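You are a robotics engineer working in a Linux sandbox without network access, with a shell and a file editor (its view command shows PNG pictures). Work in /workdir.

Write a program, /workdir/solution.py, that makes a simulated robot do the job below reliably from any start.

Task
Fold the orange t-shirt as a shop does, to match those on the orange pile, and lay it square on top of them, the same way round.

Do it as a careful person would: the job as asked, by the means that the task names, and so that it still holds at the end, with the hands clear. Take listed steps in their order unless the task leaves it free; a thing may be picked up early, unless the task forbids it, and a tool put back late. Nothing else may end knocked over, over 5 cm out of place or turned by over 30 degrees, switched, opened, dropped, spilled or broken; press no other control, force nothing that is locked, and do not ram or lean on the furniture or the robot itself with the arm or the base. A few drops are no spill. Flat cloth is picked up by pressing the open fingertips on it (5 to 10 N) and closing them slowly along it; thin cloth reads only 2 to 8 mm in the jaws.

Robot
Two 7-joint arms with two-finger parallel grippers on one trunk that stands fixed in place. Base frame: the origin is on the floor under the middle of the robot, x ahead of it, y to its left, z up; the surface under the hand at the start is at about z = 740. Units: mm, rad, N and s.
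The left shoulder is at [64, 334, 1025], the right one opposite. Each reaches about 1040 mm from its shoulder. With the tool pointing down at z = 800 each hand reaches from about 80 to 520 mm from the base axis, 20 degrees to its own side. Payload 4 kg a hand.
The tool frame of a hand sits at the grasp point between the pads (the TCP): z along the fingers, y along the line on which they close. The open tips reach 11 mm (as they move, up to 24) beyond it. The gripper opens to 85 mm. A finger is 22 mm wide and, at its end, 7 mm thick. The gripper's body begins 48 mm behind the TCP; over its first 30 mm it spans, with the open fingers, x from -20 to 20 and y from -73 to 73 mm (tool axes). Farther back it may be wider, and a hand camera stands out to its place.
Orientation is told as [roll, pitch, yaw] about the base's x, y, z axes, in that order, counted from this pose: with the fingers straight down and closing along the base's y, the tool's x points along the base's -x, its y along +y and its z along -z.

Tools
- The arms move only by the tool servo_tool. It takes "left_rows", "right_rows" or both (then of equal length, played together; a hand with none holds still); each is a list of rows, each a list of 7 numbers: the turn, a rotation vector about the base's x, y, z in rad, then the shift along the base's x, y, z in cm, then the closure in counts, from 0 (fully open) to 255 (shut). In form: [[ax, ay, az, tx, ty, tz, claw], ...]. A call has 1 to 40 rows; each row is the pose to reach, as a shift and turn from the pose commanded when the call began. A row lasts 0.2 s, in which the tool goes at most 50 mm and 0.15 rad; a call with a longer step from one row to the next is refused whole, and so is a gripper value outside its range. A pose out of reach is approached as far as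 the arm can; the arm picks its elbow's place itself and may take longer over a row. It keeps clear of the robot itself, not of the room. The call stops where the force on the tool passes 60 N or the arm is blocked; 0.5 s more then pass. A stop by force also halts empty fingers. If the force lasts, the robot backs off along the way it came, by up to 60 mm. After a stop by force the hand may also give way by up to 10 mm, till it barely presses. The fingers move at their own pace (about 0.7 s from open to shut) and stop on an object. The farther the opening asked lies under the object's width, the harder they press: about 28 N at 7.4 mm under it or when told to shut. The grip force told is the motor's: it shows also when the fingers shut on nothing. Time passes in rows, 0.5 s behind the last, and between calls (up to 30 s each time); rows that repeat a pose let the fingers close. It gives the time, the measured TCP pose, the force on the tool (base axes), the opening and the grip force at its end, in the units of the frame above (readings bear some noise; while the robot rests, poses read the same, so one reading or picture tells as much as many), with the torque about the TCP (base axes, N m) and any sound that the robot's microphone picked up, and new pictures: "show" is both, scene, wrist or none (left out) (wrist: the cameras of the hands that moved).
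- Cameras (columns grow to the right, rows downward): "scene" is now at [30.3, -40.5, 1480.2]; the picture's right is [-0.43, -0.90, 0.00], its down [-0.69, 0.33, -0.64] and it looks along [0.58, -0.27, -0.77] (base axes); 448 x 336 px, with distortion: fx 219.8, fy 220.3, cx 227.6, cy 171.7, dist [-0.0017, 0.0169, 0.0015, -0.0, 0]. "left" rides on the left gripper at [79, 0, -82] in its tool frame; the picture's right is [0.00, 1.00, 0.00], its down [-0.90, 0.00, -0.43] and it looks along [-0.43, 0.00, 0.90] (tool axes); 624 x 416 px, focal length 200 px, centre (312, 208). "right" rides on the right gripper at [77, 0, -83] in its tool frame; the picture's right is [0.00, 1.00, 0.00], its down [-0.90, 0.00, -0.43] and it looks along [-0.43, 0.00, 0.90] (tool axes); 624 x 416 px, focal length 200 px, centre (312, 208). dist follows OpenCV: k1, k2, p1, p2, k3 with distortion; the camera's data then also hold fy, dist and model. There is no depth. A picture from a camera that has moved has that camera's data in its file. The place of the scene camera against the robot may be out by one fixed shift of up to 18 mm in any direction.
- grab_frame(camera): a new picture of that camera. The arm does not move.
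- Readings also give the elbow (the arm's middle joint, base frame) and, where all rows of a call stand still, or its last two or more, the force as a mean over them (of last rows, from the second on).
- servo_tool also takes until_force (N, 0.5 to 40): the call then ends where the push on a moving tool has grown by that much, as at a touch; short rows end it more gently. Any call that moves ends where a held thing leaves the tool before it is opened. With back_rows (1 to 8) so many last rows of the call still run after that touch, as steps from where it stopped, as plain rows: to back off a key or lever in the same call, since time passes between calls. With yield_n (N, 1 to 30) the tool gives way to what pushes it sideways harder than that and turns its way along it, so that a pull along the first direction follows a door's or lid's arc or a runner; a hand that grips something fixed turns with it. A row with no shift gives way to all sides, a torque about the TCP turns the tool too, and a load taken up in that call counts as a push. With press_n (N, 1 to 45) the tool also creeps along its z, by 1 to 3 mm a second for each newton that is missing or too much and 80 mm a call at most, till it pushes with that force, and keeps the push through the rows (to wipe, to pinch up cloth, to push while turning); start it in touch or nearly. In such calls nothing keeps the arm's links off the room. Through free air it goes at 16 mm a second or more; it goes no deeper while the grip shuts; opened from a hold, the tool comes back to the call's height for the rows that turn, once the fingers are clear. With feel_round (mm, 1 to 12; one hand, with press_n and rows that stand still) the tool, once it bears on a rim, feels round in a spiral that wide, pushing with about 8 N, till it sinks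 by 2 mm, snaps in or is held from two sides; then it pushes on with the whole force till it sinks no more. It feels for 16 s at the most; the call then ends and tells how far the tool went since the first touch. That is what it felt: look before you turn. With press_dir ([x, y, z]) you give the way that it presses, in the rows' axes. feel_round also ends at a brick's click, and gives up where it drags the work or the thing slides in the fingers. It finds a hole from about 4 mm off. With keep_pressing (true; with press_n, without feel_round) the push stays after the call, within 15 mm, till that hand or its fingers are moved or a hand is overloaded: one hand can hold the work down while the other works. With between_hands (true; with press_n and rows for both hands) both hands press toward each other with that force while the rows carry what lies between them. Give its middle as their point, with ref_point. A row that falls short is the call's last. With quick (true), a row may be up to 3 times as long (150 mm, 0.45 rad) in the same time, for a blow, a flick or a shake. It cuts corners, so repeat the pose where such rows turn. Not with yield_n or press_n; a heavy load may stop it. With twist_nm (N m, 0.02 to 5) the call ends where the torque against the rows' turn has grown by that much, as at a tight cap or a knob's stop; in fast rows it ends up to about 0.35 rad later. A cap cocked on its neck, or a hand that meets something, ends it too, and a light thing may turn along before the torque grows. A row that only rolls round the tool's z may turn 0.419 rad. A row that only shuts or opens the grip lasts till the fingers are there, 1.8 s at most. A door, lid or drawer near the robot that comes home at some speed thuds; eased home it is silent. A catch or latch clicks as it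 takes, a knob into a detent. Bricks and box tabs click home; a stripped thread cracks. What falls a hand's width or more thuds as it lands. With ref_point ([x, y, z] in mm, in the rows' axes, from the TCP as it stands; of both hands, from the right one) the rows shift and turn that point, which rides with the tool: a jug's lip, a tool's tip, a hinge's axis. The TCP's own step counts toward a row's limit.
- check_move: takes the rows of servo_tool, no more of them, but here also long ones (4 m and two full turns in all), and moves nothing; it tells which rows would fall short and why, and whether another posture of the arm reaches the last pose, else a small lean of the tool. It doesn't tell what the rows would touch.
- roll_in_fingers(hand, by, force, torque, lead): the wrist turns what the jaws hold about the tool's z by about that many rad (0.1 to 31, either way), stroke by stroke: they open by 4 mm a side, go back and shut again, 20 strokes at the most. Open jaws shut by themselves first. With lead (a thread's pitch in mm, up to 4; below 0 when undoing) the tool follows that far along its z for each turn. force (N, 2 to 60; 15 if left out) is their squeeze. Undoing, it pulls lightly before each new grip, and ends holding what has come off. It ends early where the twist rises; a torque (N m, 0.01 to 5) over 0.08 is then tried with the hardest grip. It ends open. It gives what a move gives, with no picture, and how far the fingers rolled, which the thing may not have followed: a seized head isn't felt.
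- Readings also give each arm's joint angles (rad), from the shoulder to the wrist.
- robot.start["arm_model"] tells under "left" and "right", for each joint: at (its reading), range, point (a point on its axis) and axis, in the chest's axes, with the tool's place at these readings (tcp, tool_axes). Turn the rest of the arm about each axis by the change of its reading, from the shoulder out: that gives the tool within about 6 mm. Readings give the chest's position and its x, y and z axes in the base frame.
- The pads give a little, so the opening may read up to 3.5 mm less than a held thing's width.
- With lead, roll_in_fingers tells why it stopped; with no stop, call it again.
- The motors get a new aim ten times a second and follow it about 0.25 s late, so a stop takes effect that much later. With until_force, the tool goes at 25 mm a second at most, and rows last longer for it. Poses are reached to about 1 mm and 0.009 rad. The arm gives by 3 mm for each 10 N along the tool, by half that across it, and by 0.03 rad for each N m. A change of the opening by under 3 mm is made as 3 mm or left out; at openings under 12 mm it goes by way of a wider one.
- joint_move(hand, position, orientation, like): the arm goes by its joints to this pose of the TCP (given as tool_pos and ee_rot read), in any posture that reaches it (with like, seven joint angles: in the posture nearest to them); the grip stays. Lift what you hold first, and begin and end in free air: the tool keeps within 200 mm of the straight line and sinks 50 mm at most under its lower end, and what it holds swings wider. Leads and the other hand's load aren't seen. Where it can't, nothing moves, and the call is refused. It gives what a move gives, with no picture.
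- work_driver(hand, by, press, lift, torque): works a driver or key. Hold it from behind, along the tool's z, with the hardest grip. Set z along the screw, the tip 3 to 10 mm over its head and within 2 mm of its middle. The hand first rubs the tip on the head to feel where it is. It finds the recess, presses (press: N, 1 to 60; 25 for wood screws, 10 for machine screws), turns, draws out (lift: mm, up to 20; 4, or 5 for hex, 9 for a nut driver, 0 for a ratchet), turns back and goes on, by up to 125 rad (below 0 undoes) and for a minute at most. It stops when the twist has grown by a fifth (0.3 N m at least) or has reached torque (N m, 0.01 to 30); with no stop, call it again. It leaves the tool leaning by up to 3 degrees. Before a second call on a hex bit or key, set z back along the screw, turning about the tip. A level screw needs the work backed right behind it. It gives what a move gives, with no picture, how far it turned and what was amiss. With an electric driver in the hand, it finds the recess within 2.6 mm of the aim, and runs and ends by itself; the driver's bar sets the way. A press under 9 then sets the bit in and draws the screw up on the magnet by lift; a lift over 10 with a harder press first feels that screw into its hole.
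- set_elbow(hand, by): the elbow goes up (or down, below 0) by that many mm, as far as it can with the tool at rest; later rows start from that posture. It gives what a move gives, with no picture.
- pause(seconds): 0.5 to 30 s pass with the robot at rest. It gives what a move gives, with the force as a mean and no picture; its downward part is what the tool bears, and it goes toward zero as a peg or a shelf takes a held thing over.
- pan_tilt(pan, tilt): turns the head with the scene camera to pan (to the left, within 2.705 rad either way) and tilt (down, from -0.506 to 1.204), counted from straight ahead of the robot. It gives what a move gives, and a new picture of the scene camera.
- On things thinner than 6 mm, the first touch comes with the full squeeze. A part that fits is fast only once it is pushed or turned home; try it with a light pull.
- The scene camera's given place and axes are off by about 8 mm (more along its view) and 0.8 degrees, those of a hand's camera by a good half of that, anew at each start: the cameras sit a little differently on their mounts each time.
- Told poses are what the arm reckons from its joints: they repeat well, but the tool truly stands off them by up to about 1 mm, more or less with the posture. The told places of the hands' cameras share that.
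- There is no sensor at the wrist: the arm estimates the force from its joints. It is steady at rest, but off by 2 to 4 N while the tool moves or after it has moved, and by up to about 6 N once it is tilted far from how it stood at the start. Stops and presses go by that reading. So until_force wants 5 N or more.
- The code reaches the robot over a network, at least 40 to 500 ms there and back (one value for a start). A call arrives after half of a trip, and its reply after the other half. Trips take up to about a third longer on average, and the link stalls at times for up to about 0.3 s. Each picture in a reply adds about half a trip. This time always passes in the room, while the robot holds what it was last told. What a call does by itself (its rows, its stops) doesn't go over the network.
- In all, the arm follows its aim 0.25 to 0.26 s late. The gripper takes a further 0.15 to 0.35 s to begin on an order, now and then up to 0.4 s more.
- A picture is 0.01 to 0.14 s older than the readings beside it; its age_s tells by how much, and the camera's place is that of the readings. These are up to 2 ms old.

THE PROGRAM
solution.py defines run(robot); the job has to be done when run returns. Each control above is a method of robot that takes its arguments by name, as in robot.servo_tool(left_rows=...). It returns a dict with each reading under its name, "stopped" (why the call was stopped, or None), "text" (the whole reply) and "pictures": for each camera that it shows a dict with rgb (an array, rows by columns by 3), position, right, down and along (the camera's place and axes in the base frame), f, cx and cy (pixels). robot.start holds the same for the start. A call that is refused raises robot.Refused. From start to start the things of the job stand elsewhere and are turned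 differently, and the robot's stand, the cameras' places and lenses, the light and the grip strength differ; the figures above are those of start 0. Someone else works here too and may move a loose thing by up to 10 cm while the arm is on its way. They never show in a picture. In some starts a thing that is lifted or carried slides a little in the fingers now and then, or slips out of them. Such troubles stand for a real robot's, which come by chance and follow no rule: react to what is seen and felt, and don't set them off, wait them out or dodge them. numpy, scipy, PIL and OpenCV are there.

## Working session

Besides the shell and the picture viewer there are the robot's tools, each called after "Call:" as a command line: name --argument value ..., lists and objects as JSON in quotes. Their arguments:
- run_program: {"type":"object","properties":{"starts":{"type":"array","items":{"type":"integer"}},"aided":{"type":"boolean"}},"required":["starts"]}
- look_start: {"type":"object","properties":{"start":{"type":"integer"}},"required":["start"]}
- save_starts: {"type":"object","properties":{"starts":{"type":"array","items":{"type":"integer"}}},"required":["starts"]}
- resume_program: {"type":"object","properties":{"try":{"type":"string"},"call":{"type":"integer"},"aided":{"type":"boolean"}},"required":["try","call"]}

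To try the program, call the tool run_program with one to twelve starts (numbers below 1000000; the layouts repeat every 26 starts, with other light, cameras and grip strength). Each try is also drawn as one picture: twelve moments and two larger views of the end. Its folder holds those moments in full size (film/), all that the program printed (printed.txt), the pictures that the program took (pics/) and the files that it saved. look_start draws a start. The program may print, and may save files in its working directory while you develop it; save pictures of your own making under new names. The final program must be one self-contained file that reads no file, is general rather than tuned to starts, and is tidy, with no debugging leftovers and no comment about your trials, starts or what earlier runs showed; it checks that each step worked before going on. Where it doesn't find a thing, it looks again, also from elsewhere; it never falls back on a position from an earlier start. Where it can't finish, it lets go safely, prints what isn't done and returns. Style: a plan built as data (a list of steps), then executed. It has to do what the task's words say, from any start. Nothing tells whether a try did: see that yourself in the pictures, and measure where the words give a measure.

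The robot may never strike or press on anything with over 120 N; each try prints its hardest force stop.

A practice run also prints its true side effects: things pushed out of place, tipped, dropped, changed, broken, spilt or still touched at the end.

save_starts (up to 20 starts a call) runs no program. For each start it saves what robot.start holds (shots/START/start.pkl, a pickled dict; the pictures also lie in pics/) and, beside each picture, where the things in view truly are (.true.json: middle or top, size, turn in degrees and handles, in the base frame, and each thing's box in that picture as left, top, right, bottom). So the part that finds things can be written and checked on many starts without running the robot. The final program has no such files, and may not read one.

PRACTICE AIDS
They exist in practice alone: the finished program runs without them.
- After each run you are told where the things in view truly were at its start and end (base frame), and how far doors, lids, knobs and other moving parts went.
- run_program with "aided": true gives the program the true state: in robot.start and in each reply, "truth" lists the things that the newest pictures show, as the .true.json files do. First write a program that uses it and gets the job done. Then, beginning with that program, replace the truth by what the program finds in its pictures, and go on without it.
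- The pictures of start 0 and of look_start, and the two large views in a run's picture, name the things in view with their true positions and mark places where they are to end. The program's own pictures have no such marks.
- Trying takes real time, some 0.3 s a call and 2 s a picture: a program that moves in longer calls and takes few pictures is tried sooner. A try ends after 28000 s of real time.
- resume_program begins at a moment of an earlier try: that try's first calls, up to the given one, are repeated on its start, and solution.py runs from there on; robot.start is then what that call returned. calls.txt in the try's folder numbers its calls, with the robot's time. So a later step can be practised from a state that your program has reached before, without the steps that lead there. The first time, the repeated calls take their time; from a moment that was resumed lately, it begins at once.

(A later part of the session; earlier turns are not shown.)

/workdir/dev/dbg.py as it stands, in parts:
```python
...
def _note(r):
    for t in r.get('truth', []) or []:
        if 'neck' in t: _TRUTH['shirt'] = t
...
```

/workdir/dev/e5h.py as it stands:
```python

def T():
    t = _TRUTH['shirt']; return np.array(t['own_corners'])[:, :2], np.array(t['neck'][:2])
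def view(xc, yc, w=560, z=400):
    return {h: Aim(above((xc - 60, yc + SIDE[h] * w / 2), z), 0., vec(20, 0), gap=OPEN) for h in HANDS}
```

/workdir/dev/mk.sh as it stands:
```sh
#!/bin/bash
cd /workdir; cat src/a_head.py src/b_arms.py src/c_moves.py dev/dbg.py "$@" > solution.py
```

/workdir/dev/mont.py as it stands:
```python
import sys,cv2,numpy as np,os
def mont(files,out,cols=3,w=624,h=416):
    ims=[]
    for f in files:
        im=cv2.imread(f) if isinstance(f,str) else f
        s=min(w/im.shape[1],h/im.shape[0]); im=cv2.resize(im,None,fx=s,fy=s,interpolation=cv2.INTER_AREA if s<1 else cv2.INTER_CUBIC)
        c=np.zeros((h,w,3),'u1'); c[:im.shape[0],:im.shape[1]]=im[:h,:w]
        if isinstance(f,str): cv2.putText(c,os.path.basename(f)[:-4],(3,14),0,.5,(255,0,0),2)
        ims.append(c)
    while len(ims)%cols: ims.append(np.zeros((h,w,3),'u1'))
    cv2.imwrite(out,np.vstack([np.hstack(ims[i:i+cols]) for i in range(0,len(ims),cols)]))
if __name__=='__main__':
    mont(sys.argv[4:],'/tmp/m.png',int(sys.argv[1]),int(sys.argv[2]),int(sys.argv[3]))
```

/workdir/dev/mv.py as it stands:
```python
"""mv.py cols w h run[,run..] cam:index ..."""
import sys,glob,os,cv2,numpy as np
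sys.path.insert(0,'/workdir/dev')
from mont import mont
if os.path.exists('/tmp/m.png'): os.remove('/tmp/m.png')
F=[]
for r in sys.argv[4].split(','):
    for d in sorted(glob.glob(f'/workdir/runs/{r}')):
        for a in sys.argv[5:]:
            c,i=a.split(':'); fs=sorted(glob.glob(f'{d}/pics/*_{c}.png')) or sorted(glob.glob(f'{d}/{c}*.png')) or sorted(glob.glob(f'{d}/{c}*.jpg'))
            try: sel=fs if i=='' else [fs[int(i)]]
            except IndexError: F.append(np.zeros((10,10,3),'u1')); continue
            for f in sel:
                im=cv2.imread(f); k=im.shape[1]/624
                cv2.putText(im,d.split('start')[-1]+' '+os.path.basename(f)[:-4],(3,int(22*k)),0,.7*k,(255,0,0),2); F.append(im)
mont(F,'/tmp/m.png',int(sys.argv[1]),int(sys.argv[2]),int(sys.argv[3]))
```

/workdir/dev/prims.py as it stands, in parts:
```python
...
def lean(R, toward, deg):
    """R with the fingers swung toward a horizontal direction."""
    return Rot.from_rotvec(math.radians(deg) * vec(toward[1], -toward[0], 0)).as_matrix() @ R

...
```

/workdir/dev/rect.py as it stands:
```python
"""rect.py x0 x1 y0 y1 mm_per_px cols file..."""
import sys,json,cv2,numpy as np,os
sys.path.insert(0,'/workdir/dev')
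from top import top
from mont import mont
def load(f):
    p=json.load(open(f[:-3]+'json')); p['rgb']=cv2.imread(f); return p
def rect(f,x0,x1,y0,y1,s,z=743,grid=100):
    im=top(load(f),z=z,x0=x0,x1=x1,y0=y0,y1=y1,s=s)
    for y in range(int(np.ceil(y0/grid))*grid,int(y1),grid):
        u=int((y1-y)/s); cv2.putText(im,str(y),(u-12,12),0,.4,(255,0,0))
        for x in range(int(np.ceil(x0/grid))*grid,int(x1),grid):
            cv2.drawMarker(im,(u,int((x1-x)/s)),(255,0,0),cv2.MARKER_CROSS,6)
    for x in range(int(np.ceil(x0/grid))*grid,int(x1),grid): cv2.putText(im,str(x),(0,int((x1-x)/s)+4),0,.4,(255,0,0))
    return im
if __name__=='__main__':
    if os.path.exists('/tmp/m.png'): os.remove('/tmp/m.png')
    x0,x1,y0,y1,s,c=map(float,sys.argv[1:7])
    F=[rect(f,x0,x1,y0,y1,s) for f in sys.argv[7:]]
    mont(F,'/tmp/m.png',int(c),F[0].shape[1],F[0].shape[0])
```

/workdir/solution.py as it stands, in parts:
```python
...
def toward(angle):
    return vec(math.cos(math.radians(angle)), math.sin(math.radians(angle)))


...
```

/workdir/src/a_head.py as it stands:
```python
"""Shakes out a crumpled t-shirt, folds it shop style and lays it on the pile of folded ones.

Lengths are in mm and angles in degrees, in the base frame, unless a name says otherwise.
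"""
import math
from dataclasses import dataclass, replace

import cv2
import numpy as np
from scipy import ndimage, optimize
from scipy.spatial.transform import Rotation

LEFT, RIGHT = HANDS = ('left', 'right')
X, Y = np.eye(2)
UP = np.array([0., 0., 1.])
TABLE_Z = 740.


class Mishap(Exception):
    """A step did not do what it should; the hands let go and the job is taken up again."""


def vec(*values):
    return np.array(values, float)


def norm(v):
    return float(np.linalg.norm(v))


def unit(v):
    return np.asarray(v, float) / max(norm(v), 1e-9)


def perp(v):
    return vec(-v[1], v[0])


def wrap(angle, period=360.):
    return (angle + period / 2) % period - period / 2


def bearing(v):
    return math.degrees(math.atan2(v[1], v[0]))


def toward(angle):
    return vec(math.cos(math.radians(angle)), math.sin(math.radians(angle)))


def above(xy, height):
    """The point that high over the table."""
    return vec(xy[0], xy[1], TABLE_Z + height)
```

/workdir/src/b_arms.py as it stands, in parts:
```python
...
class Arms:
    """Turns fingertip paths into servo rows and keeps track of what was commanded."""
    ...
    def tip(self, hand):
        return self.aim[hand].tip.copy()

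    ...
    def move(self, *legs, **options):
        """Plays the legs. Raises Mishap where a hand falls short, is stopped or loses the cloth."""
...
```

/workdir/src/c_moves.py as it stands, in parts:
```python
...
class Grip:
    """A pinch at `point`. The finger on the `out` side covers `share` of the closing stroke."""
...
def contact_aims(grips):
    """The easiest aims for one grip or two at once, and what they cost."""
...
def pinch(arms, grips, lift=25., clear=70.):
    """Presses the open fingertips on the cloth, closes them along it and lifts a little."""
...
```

View /tmp/m.png

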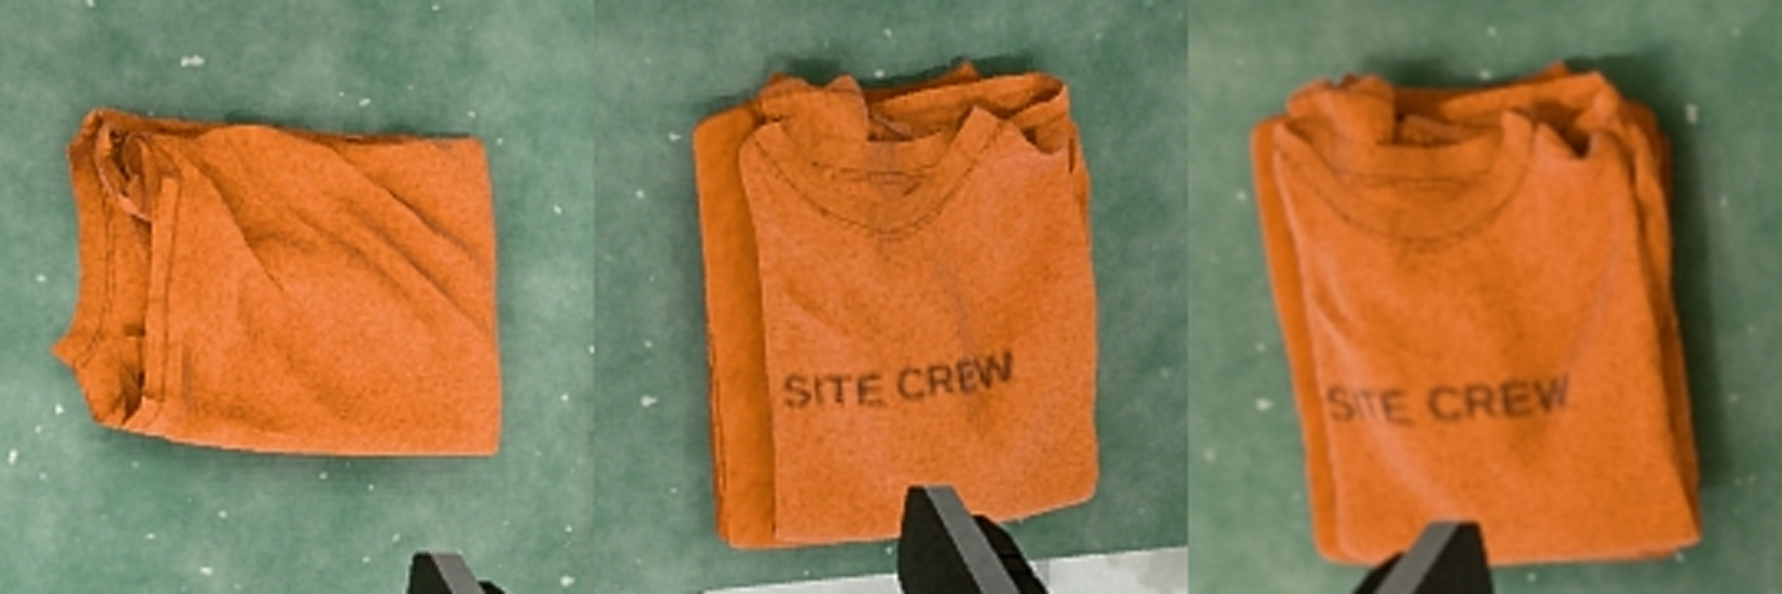

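```bash
cd /workdir; cat dev/top.py; grep -h " T " runs/019_start21/printed.txt | tail -4; python3 - <<'E'
import sys; sys.path.insert(0,'dev')
from rect import *
F=[rect('runs/021_start21/pics/059_left.png',500,900,-80,400,.8,z=752,grid=50),rect('runs/021_start21/pics/059_right.png',290,750,-480,-80,.8,z=779,grid=50),rect('runs/021_start21/pics/066_right.png',290,750,-480,-80,.8,z=798,grid=50)]
mont(F,'/tmp/m.png',3,600,575)
E
```

```text
import pickle,json,numpy as np,cv2,glob,sys
def proj(p,P):
    d=P-np.array(p['position']); z=d@np.array(p['along'])
    x=d@np.array(p['right'])/z; y=d@np.array(p['down'])/z
    if 'dist' in p:
        k1,k2,p1,p2,k3=p['dist']; r2=x*x+y*y
        f=1+k1*r2+k2*r2*r2+k3*r2**3
        x,y=x*f+2*p1*x*y+p2*(r2+2*x*x), y*f+p1*(r2+2*y*y)+2*p2*x*y
    u=p['cx']+p['f']*x; v=p['cy']+p.get('fy',p['f'])*y
    u=np.where(z>1,u,-1); v=np.where(z>1,v,-1)
    return u,v
def top(p,z=740,x0=100,x1=1200,y0=-1300,y1=1300,s=2.5):
    X,Y=np.meshgrid(np.arange(x1,x0,-s),np.arange(y1,y0,-s),indexing='ij')
    u,v=proj(p,np.stack([X,Y,np.full_like(X,z)],-1))
    return cv2.remap(p['rgb'],u.astype('f4'),v.astype('f4'),cv2.INTER_LINEAR)
if __name__=='__main__':
    out=[]
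    for s in [0,6,20]:
        d=pickle.load(open(f'shots/{s}/start.pkl','rb'))
        row=[]
        for c in ['left','right']:
            im=top(d['pictures'][c],s=3.)[:,:,::-1].copy()
            for y in range(-1200,1300,200):
                cv2.line(im,(int((1300-y)/3),0),(int((1300-y)/3),500),(255,0,0),1); cv2.putText(im,str(y),(int((1300-y)/3),12),0,.4,(0,0,255))
            for x in range(200,1200,200):
                cv2.line(im,(0,int((1200-x)/3)),(2000,int((1200-x)/3)),(255,0,0),1); cv2.putText(im,str(x),(0,int((1200-x)/3)),0,.4,(0,0,255))
            row.append(im)
        out.append(np.hstack(row))
    cv2.imwrite('/tmp/t.png',np.vstack(out))
      T [[767, -318, 811], [612, -334, 820], [700, 143, 757], [740, 202, 745]] neck [726, 311, 742] open 0.45 top 828.0
      T [[803, 229, 768], [650, 250, 780], [700, 143, 756], [741, 202, 744]] neck [727, 310, 742] open 0.24 top 795.0
      T [[801, 275, 781], [654, 282, 754], [700, 143, 756], [741, 202, 745]] neck [726, 310, 742] open 0.24 top 794.0
      T [[801, 275, 781], [654, 282, 754], [700, 143, 756], [741, 202, 745]] neck [726, 310, 742] open 0.24 top 794.0
```

View /tmp/m.png

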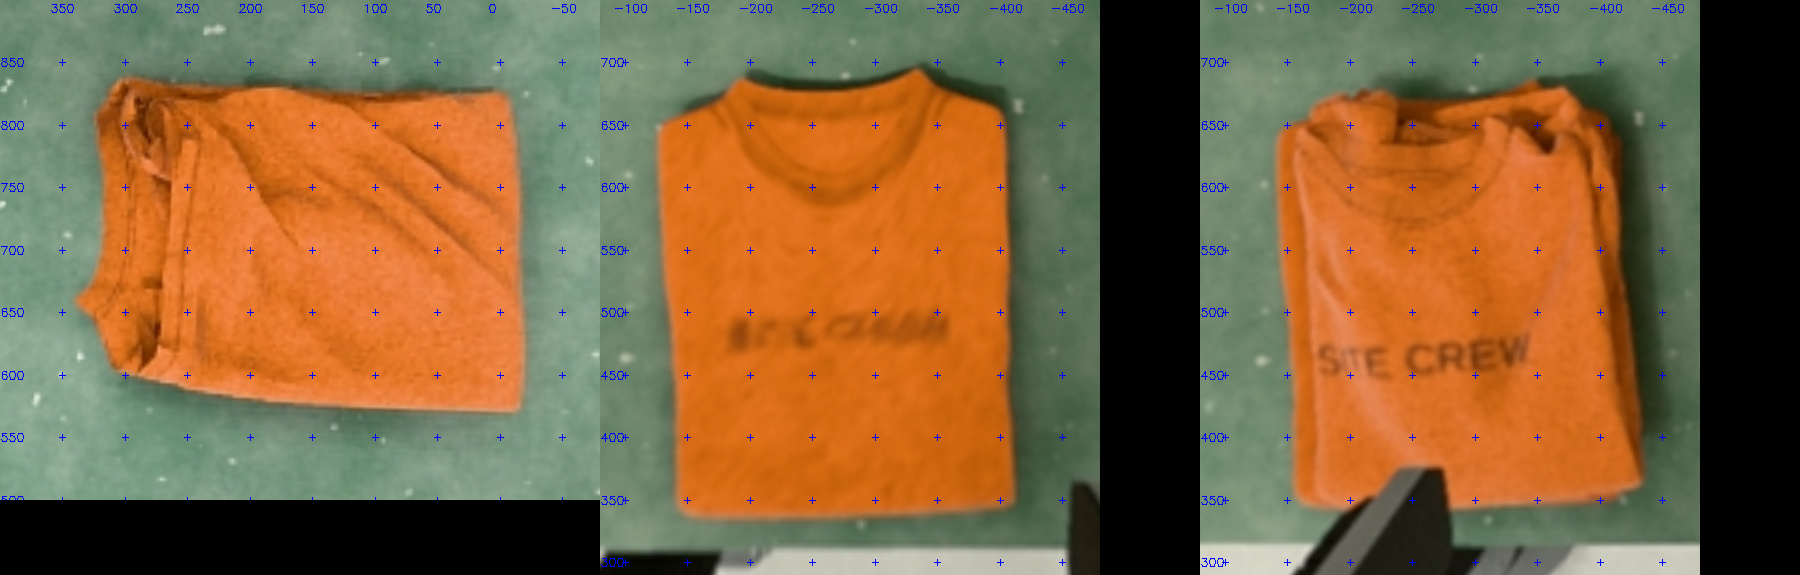

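```bash
cd /workdir; cat > dev/e5.py <<'E'
def run(robot):
    A = Arms(robot); _note(robot.start)
    G = {LEFT: Grip(vec(795, 235), X, 1., 45), RIGHT: Grip(vec(618, 235), -X, 1., 45)}
    print(contact_aims(G))
    pinch(A, G)
    a0 = dict(A.aim)
    print({h: (round(A.aim[h].yaw), A.aim[h].lean.round()) for h in HANDS})
    def pair(dx, dy, z, firm=False):
        return {h: replace(a0[h], tip=above(a0[h].tip[:2] + vec(dx, dy), z), firm=firm) for h in HANDS}
    A.move({'speed': 250, **pair(-30, -110, 170)}, pair(-100, -260, 380), {'rows': 4}, show='scene')
    A.move({'speed': 200, **pair(-100, -300, 300)}, {'speed': 200, **pair(-100, -170, 170)}, {'speed': 200, **pair(-100, -40, 40, True)}, {'speed': 100, **pair(-100, -20, 7, True)}, show='both')
    A.holding = set()
    up = {h: replace(A.aim[h], tip=A.tip(h) + np.append(G[h].out, 0) * 22.5, gap=45.) for h in HANDS}
    A.move({'ramp': True, 'rows': 4, **up}, {'rows': 2}, {'speed': 150, **{h: replace(up[h], tip=up[h].tip + 60 * UP) for h in HANDS}}, view(600, 100, 500), show='both')
E
dev/mk.sh dev/e5h.py dev/e5.py
```

```text
(no output)
```

Call:
resume_program --try "019_start21" --call 34 --aided true

```text
start 21: the program crashed; ended at 160 s after 1 calls; force stops 0; side effects: cs pile was pushed out of place; picture: runs/022_start21/film.png
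truly, at the start (base frame, mm): orange t-shirt middle [513.0, 13.0, 781.0], its own corners (two of the hem, then the upper outer ends) [[371.0, 23.0, 742.0], [509.0, 31.0, 741.0], [449.0, -82.0, 743.0], [427.0, 73.0, 741.0]], the middle of its top edge [652.0, 38.0, 749.0], 13% lying open; folded orange t-shirt middle [516.0, -412.0, 769.0], turned -89.0 degrees; folded orange t-shirt middle [522.0, -408.0, 749.0], turned -91.0 degrees
truly, at the end (base frame, mm): orange t-shirt middle [702.0, 137.0, 755.0], its own corners (two of the hem, then the upper outer ends) [[801.0, 275.0, 781.0], [654.0, 282.0, 754.0], [700.0, 143.0, 756.0], [741.0, 202.0, 745.0]], the middle of its top edge [726.0, 310.0, 742.0], 24% lying open
({'left': Aim(tip=array([795.        , 235.        , 741.76222158]), yaw=-90.0, lean=array([ 1.2246468e-15, -2.0000000e+01]), firm=True, gap=None), 'right': Aim(tip=array([618.        , 235.        , 747.52627944]), yaw=-270.0, lean=array([-1.10218212e-14,  6.00000000e+01]), firm=True, gap=None)}, 112.9633619528352)
[  11|160.2] pinch      l[795, 246, 859] F[0, 1, 1] g45.3 r[595, 215, 829] F[-5, -4, -2] g45.3  
   SHORT left 48 [-0.026, 1.4, -0.579, 0.019, 0.244, 1.686, 1.415] ['n: row 9 (row 9: joint 4 at its end (1 is at the shoulder); short by 35.0 mm and 0.122 rad)']
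Traceback (most recent call last):
  File "solution.py", line 433, in run
    pinch(A, G)
    ~~~~~^^^^^^
  File "solution.py", line 375, in pinch
    arms.move(over)
    ~~~~~~~~~^^^^^^
  File "solution.py", line 306, in move
    self.review(rows, 'until_force' in options)
    ~~~~~~~~~~~^^^^^^^^^^^^^^^^^^^^^^^^^^^^^^^^
  File "solution.py", line 417, in _dbg_review
    return _review(self, hands, may_stop)
  File "solution.py", line 320, in review
    raise Mishap(stopped or f'the {short[0]} hand fell short of its place')
<run_path>.Mishap: the left hand fell short of its place
```

```bash
cd /workdir; sed -i 's/Grip(vec(795, 235), X, 1., 45)/Grip(vec(795, 222), toward(33), 1., 50)/; s/Grip(vec(618, 235), -X, 1., 45)/Grip(vec(618, 235), toward(168), 1., 45)/' dev/e5.py; dev/mk.sh dev/e5h.py dev/e5.py; python3 - <<'E'
exec(open('/workdir/solution.py').read())
print(contact_aims({LEFT: Grip(vec(795, 222), toward(33), 1., 50), RIGHT: Grip(vec(618, 235), toward(168), 1., 45)}))
E
```

```text
({'left': Aim(tip=array([795.       , 222.       , 740.2870286]), yaw=-57.0, lean=array([  6.53566842, -10.06404682]), firm=True, gap=None), 'right': Aim(tip=array([618.        , 235.        , 746.17459308]), yaw=78.0, lean=array([ 9.97976116, 46.95108484]), firm=True, gap=None)}, 8.316825301319815)
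```

Call:
resume_program --try "019_start21" --call 34 --aided true

```text
start 21: the program ran to its end; ended at 179 s after 6 calls; force stops 0; side effects: cs pile was pushed out of place; picture: runs/023_start21/film.png
truly, at the start (base frame, mm): orange t-shirt middle [513.0, 13.0, 781.0], its own corners (two of the hem, then the upper outer ends) [[371.0, 23.0, 742.0], [509.0, 31.0, 741.0], [449.0, -82.0, 743.0], [427.0, 73.0, 741.0]], the middle of its top edge [652.0, 38.0, 749.0], 13% lying open; folded orange t-shirt middle [516.0, -412.0, 769.0], turned -89.0 degrees; folded orange t-shirt middle [522.0, -408.0, 749.0], turned -91.0 degrees
truly, at the end (base frame, mm): orange t-shirt middle [552.0, 78.0, 764.0], its own corners (two of the hem, then the upper outer ends) [[707.0, 260.0, 757.0], [479.0, 223.0, 741.0], [597.0, 49.0, 741.0], [500.0, 26.0, 762.0]], the middle of its top edge [427.0, 89.0, 746.0], 25% lying open; folded orange t-shirt middle [514.0, -275.0, 769.0], turned -88.0 degrees; folded orange t-shirt middle [518.0, -276.0, 749.0], turned -90.0 degrees
({'left': Aim(tip=array([795.       , 222.       , 740.2870286]), yaw=-57.0, lean=array([  6.53566842, -10.06404682]), firm=True, gap=None), 'right': Aim(tip=array([618.        , 235.        , 746.17459308]), yaw=78.0, lean=array([ 9.97976116, 46.95108484]), firm=True, gap=None)}, 8.316825301319815)
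[  10|159.4] pinch      l[813, 239, 830] F[1, 1, -1] g50.4 r[592, 223, 831] F[-2, -2, -2] g45.3  
      elbows 2.6 s [[467, 338, 1130], [422, -232, 1215]] -> [[467, 338, 1131], [374, -161, 1248]]
[  46|165.7] pinch      l[792, 227, 788] F[1, 1, 1] g5.1 r[613, 218, 788] F[-3, -2, -2] g6.3  
{'left': (-57, array([  7., -10.])), 'right': (78, array([10., 47.]))}
[  89|169.3] run        l[689, -25, 1139] F[0, 1, 3] g5.1 r[496, -27, 1131] F[-1, 0, -4] g4.5  pic
      T [[665, 26, 1116], [541, 0, 1061], [601, -62, 968], [522, -36, 921]] neck [468, 0, 967] open 0.1 top 1137.0
[ 139|174.1] run        l[693, 205, 774] F[1, -1, 7] g5.1 r[516, 198, 772] F[-2, -4, 10] g3.9  pic
      T [[696, 253, 769], [497, 218, 741], [595, 35, 741], [501, 23, 763]] neck [432, 91, 743] open 0.23 top 813.0
[ 175|179.2] run        l[538, 350, 1150] F[0, 0, -1] g85.2 r[536, -153, 1151] F[-4, 2, -2] g85.2  pic
      T [[707, 260, 757], [479, 223, 741], [597, 49, 741], [500, 26, 762]] neck [427, 89, 746] open 0.25 top 811.0
```

```bash
cd /workdir; python3 dev/mv.py 3 624 416 '023_start21' left:-2 right:-2 scene:-3 left:-1 right:-1 scene:-1; echo ok
```

```text
ok
```

View /tmp/m.png

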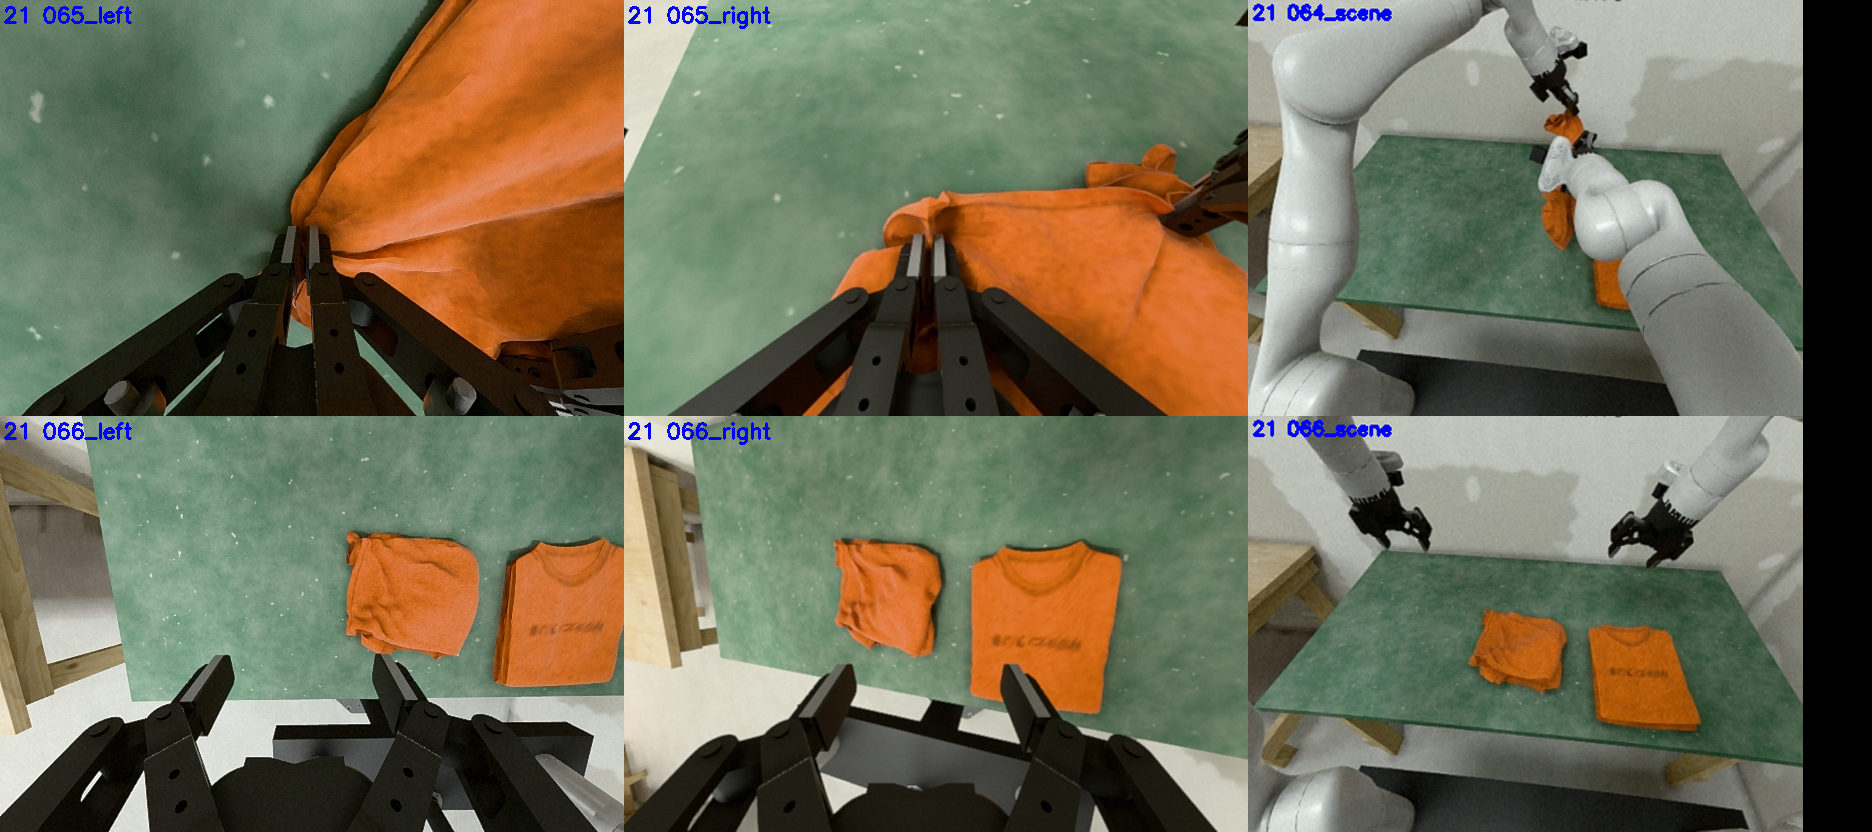

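```bash
cd /workdir; python3 dev/mv.py 3 624 416 '020_start21' left:-2 right:-2 scene:-3 left:-1 right:-1 scene:-1; tail -22 runs/020_start21/solution.py; cat runs/020_start21/printed.txt | cut -c1-170
```

```text
    t = self.reading['time']; e = [self.reading[h + '_elbow'] for h in HANDS]; _raise(self, *a)
    if self.reading['time'] > t: print('      elbows %.1f s' % (self.reading['time'] - t), np.round(e).astype(int).tolist(), '->', np.round([self.reading[h + '_elbow'] for h in HANDS]).astype(int).tolist())
Arms.settle = _dbg_raise

def T():
    t = _TRUTH['shirt']; return np.array(t['own_corners'])[:, :2], np.array(t['neck'][:2])
def view(xc, yc, w=560, z=400):
    return {h: Aim(above((xc - 60, yc + SIDE[h] * w / 2), z), 0., vec(20, 0), gap=OPEN) for h in HANDS}
def run(robot):
    A = Arms(robot); _note(robot.start)
    G = {LEFT: Grip(vec(802, 14), -Y, 1., 52), RIGHT: Grip(vec(594, 12), -Y, 1., 52, yaw=0.)}
    pinch(A, G)
    print({h: (round(A.aim[h].yaw), A.aim[h].lean.round()) for h in HANDS})
    w = 208; y0 = {h: A.aim[h].yaw for h in HANDS}
    def pair(x, y, z, a=90., lean=(0, 0)):
        return {h: Aim(above(vec(x, y) + SIDE[h] * w / 2 * toward(a), z), y0[h] + a, vec(*lean)) for h in HANDS}
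    xn = 514 - 186; yp = -275
    A.move({'speed': 250, **pair(690, 110, 180, 5)}, pair(690, 170, 400, 35), pair(xn + 450, -60, 430, 80), pair(xn + 470, yp, 420), {'rows': 4}, show='scene')
    A.move({'speed': 200, **pair(xn + 460, yp, 345)}, {'speed': 200, **pair(xn + 230, yp, 190)}, show='scene')
    A.move({'speed': 200, **pair(xn + 30, yp, 62, lean=(20, 10))}, show='both')
    print({h: (round(A.aim[h].yaw), A.aim[h].lean.round()) for h in HANDS})
    release(A, {h: -X for h in HANDS}, view(560, yp, 400), show='both')
[ 216|159.8] pinch      l[794, -11, 832] F[1, 1, -1] g52.5 r[580, -14, 831] F[0, 0, -1] g51.9  
      elbows 3.2 s [[412, 159, 1179], [176, -39, 1305]] -> [[412, 159, 1179], [230, -97, 1331]]
[ 255|166.8] pinch      l[793, 15, 790] F[-1, 0, -1] g3.6 r[578, 12, 789] F[1, 1, -3] g6.0  
{'left': (0, array([24.,  0.])), 'right': (0, array([40.,  0.]))}
[ 321|173.1] run        l[784, -157, 1174] F[0, -1, 1] g3.3 r[785, -379, 1180] F[-1, 4, -3] g6.0  pic
      T [[821, -147, 848], [764, -459, 873], [790, -345, 897], [798, -279, 895]] neck [804, -237, 848] open 0.09 top 1180.0
[ 348|175.5] run        l[553, -163, 954] F[0, -1, 0] g3.3 r[553, -379, 954] F[0, 2, 1] g5.7  pic
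      T [[760, -139, 744], [671, -470, 742], [713, -348, 764], [713, -293, 753]] neck [786, -247, 744] open 0.25 top 949.0
[ 383|178.1] run        l[359, -164, 824] F[1, 0, 1] g3.3 r[357, -378, 827] F[0, 2, 0] g6.0  pic
      T [[667, -128, 767], [601, -479, 742], [614, -360, 786], [626, -306, 790]] neck [675, -260, 782] open 0.32 top 821.0
{'left': (90, array([  0., -16.])), 'right': (90, array([0., 0.]))}
[ 415|183.5] release    l[499, -73, 1150] F[0, 0, 0] g84.9 r[498, -475, 1151] F[-1, 2, -1] g85.2  pic
      T [[667, -128, 767], [601, -479, 742], [614, -360, 786], [626, -306, 789]] neck [675, -261, 782] open 0.34 top 819.0
```

View /tmp/m.png

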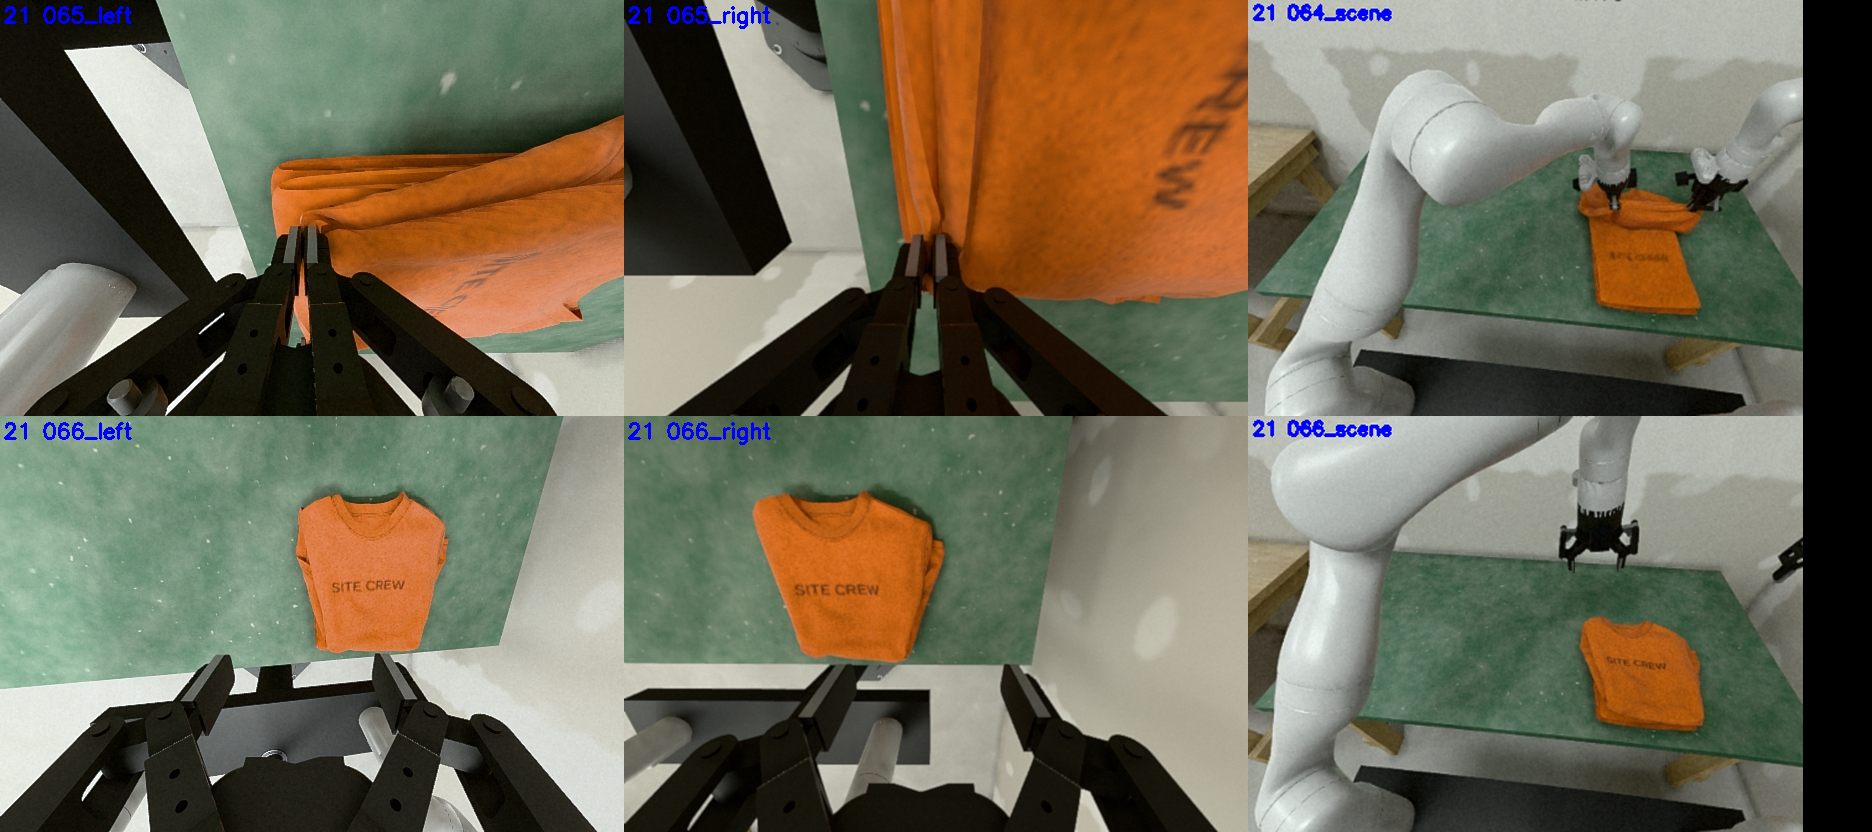

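```bash
cd /workdir; cat dev/e2.py dev/e3.py; sed -n 1,72p dev/prims.py | cut -c1-190; ls runs/005_start7/pics | grep png | tr '\n' ' '
```

```text
TZ = 740.
def pinch(b, h, xy, close_deg, gap=45., depth=2.5, z0=TZ, lift=60, show=None):
    phi = heading_to(h, xy); p = at(xy, z0 + tip_reach(gap) - depth)
    R = tool_axes(phi, 0, wrap(close_deg - (phi + 90), 180))
    if not comfortable(h, p + 70 * UP, R):
        t = easy_tilt(h, p + 70 * UP); R = tool_axes(phi, t)
        p = at(xy, z0 - depth + 11 * math.sin(math.radians(t))) - tip_reach(gap) * R[:, 2]
    b.go('down', {h: (p + 70 * UP, R), 'claw': {h: claw_for(gap)}}, {h: (p + 12 * UP, R), 'speed': 200}, {h: (p, R), 'speed': 40}, show=show)
    b.go('shut', {'claw': {h: 255}, 'ramp': True, 'rows': 5, h: (p + (24 - tip_reach(gap)) * UP, R)}, {'rows': 3}, {h: (p + lift * UP, R), 'speed': 150}, show=show)

def run(robot):
    b = Bot(robot); T = b.truth
    variant = {427.1: 'neck', 484.6: 'hem', 484.0: 'neck'}[robot.start['left_tool_pos'][0]]
    L, R_ = 'left', 'right'
    b.ready(L, vec(420, 400, 1100)); b.ready(R_, vec(420, -400, 1100))
    b.head((500, 50, 900))
    c = np.array(T['centre'][:2])
    tip = np.array(T['neck'][:2] if variant == 'neck' else T['own_corners'][0][:2])
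    d = unit(tip - c)
    pinch(b, L, tip - d * (25 if variant == 'neck' else 15), angle_of(d) + 90, gap=80 if variant == 'neck' else 60, show='wrist')
    Lh = 800 if variant == 'neck' else 930
    p1 = vec(500, 50, 1150); p2 = vec(480, 0, TZ + Lh + 40); pr = vec(400, -480, 1200)
    b.go('hang', {L: (p1, easy(L, p1, 30))}, {L: (p2, easy(L, p2, 80)), R_: (pr, tool_axes(70, 100))}, {'rows': 3}, show='both')
    p3 = vec(450, -120, TZ + Lh - 80); p4 = vec(450, -120 + Lh - 120, TZ + 120); pr = vec(480, -250, 1080)
    b.go('line', {L: (p3, easy(L, p3, 70))}, {L: (p4, easy(L, p4, 20)), R_: (pr, easy(R_, pr, 20))}, show='both')
    T = b.truth; pts = np.array(T['own_corners'])[:, :2]
    tip = pts[np.argmin(pts[:, 1])]; d = unit(tip - p4[:2])
    pinch(b, R_, tip - d * 20, angle_of(d) + 90, gap=60, show='wrist')
    span = np.linalg.norm(b.pos(L) - b.pos(R_)); print('span', span)
    yc = 130
    def both(x, z, w, least=0):
        pl = vec(x, yc + w / 2, z); pr = vec(x, yc - w / 2, z)
        return {L: (pl, easy(L, pl, least)), R_: (pr, easy(R_, pr, least))}
    b.go('up', both(550, 1100, span - 60, 30), both(600, 1400, span - 60, 60), {'rows': 2}, show='both')
    pl, pr = b.pos(L), b.pos(R_)
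    b.go('stretch', {L: (pl + vec(0, 80, 0), None), R_: (pr - vec(0, 80, 0), None), 'speed': 100}, until_force=6, show='both')
    span = np.linalg.norm(b.pos(L) - b.pos(R_)) - 15; print('span', span)
    b.go('lay', both(850, 1330, span, 60), both(750, 1180, span, 50), both(400, 850, span, 10), {**both(330, 790, span, 0), 'speed': 200})
    b.go('open', {'claw': {L: 100, R_: 100}, 'rows': 4}, both(330, 900, span + 60), {**both(600, 1200, 700, 35), 'claw': {L: 0, R_: 0}}, show='both')
def run(robot):
    b = Bot(robot); T = b.truth
    a, c = np.array(T['own_corners'][0][:2]), np.array(T['own_corners'][1][:2])
    cen = np.array(T['centre'][:2])
    if a[1] < c[1]: a, c = c, a
    tg = {}
    for h, p in ((L_, a), (R_, c)):
        d = unit(p - cen); tg[h] = (p - 22 * d, angle_of(d) + 90)
    pinch(b, tg, show='wrist')
    span = np.linalg.norm(b.pos(L_) - b.pos(R_)); print('span', span)
    yc = 130
    b.go('up', pair(550, 1100, yc, span - 20, 30), pair(650, 1560, yc, span - 20, 70), {'rows': 2}, show='both')
    pl, pr = b.pos(L_), b.pos(R_)
    b.go('stretch', {L_: (pl + vec(0, 80, 0), None), R_: (pr - vec(0, 80, 0), None), 'speed': 100}, until_force=5, show='both')
    span = np.linalg.norm(b.pos(L_) - b.pos(R_)) - 10; print('span', span)
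    b.go('lay', pair(900, 1520, yc, span, 70), pair(860, 1380, yc, span, 60), pair(400, 850, yc, span, 10), {**pair(320, 775, yc, span, 0), 'speed': 200})
    b.go('open', {'claw': {L_: 130, R_: 130}, 'rows': 4}, pair(300, 880, yc, span + 40), {**view_leg(600, yc), 'claw': {L_: 0, R_: 0}}, show='both')
TZ = 740.
L_, R_ = 'left', 'right'
def perp(v): return vec(-v[1], v[0])
def lean(R, toward, deg):
    """R with the fingers swung toward a horizontal direction."""
    return Rot.from_rotvec(math.radians(deg) * vec(toward[1], -toward[0], 0)).as_matrix() @ R

def upright(h, xy, close_deg):
    phi = heading_to(h, xy)
    return tool_axes(phi, 0, wrap(close_deg - (phi + 90), 180))

def relax(h, tip, R, ways=None):
    """The least lean of R with which the arm reaches; tip is the fingertip point."""
    ways = [along(heading_to(h, tip))] if ways is None else ways
    for t in range(0, 131, 2):
        for w in ways:
            for sg in (1, -1):
                Q = lean(R, w, sg * t)
                if comfortable(h, tip - 24 * Q[:, 2], Q): return Q
    print('  out of reach', h, tip.round()); return R

def tip_pose(tip, R, gap=0.): return tip - tip_reach(max(gap, 10)) * R[:, 2], R
def sag(R): return 11 * abs(R[2, 0]) + 3.5 * abs(R[2, 1])

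def pinch(b, tg, gap=45., depth=2., lift=25, show=None, z0=TZ, look=None, over=70):
    """tg: hand -> (place where the fingers meet, direction from there to the finger that sweeps, share that it sweeps, R)"""
    first = [{}, {'speed': 200}, {'speed': 40}]; rest = [{'ramp': True, 'rows': 4, 'claw': {h: 255 for h in tg}}, {'rows': 3}, {'speed': 150}]
    first[0]['claw'] = {h: claw_for(gap) for h in tg}; out = {}
    for h, (xy, d, share, R) in tg.items():
        c = xy + d * gap * (share - .5)
        R = upright(h, c, angle_of(d)) if R is None else R
        R = relax(h, at(c, z0 + 40), R, [perp(d)])
        z = z0 - depth + sag(R)
        for g, dz in zip(first, (over, 12, 0)): g[h] = tip_pose(at(c, z + dz), R, gap)
        rest[0][h] = tip_pose(at(xy, z), R); rest[2][h] = tip_pose(at(xy, z + lift), R); out[h] = R
    if look: b.go('down', *first, show=look); b.go('shut', *rest, show=show)
    else: b.go('pinch', *first, *rest, show=show)
    return out

def pair(x, z, yc, w, least=0, dx=0):
    pl = vec(x + dx, yc + w / 2, z); pr = vec(x - dx, yc - w / 2, z)
    return {L_: (pl, easy(L_, pl, least)), R_: (pr, easy(R_, pr, least))}

def view_leg(x, yc, w=460, z=1170):
    out = {}
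    for h, sg in ((L_, 1), (R_, -1)):
        p = vec(x, yc + sg * w / 2, z)
        out[h] = (p, relax(h, p, tool_axes(-sg * 90, 15)))
    out['claw'] = {L_: 0, R_: 0}
    return out

def frame(b):
    T = b.truth; C = np.array(T['own_corners'])[:, :2]; n = np.array(T['neck'][:2])
    hem = (C[0] + C[1]) / 2; u = unit(n - hem)
    print('   len %.0f hem %.0f span %.0f' % (np.linalg.norm(n - hem), np.linalg.norm(C[0] - C[1]), np.linalg.norm(C[2] - C[3])))
    return hem, n, u, C

def fold(b, start, end, Rs, R_end, high, zend=16, n=8, open_gap=30):
    legs = []
    for k in range(1, n + 1):
        a = math.pi * k / n; f = (1 - math.cos(a)) / 2; g = {'speed': 250}
        for h in start:
            r = np.linalg.norm(end[h] - start[h]) / 2
            tip = at(start[h] + f * (end[h] - start[h]), TZ + zend + high * r * math.sin(a))
            R = Rot.from_rotvec(k / n * Rot.from_matrix(R_end[h] @ Rs[h].T).as_rotvec()).as_matrix() @ Rs[h]
            g[h] = tip_pose(tip, relax(h, tip, R))
        legs.append(g)
    b.go('fold', *legs, show='both')
    g = legs[-1]
    b.go('free', {'claw': {h: claw_for(open_gap) for h in start}, 'rows': 3},
         {**{h: (g[h][0] + at(unit(end[h] - start[h]) * 25, 30), g[h][1]) for h in start}, 'speed': 100},
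         {h: (g[h][0] + at(unit(end[h] - start[h]) * 30, 110), g[h][1]) for h in start})
000_left.png 000_right.png 000_scene.png 005_scene.png 006_left.png 007_left.png 009_left.png 009_right.png 009_scene.png 010_left.png 010_right.png 010_scene.png 011_right.png 012_right.png 014_left.png 014_right.png 014_scene.png 015_left.png 015_right.png 015_scene.png 018_left.png 018_right.png 018_scene.png 
```

```bash
cd /workdir; python3 dev/mv.py 6 330 248 '005_start7,005_start16,005_start21' scene:; echo ok
```

```text
ok
```

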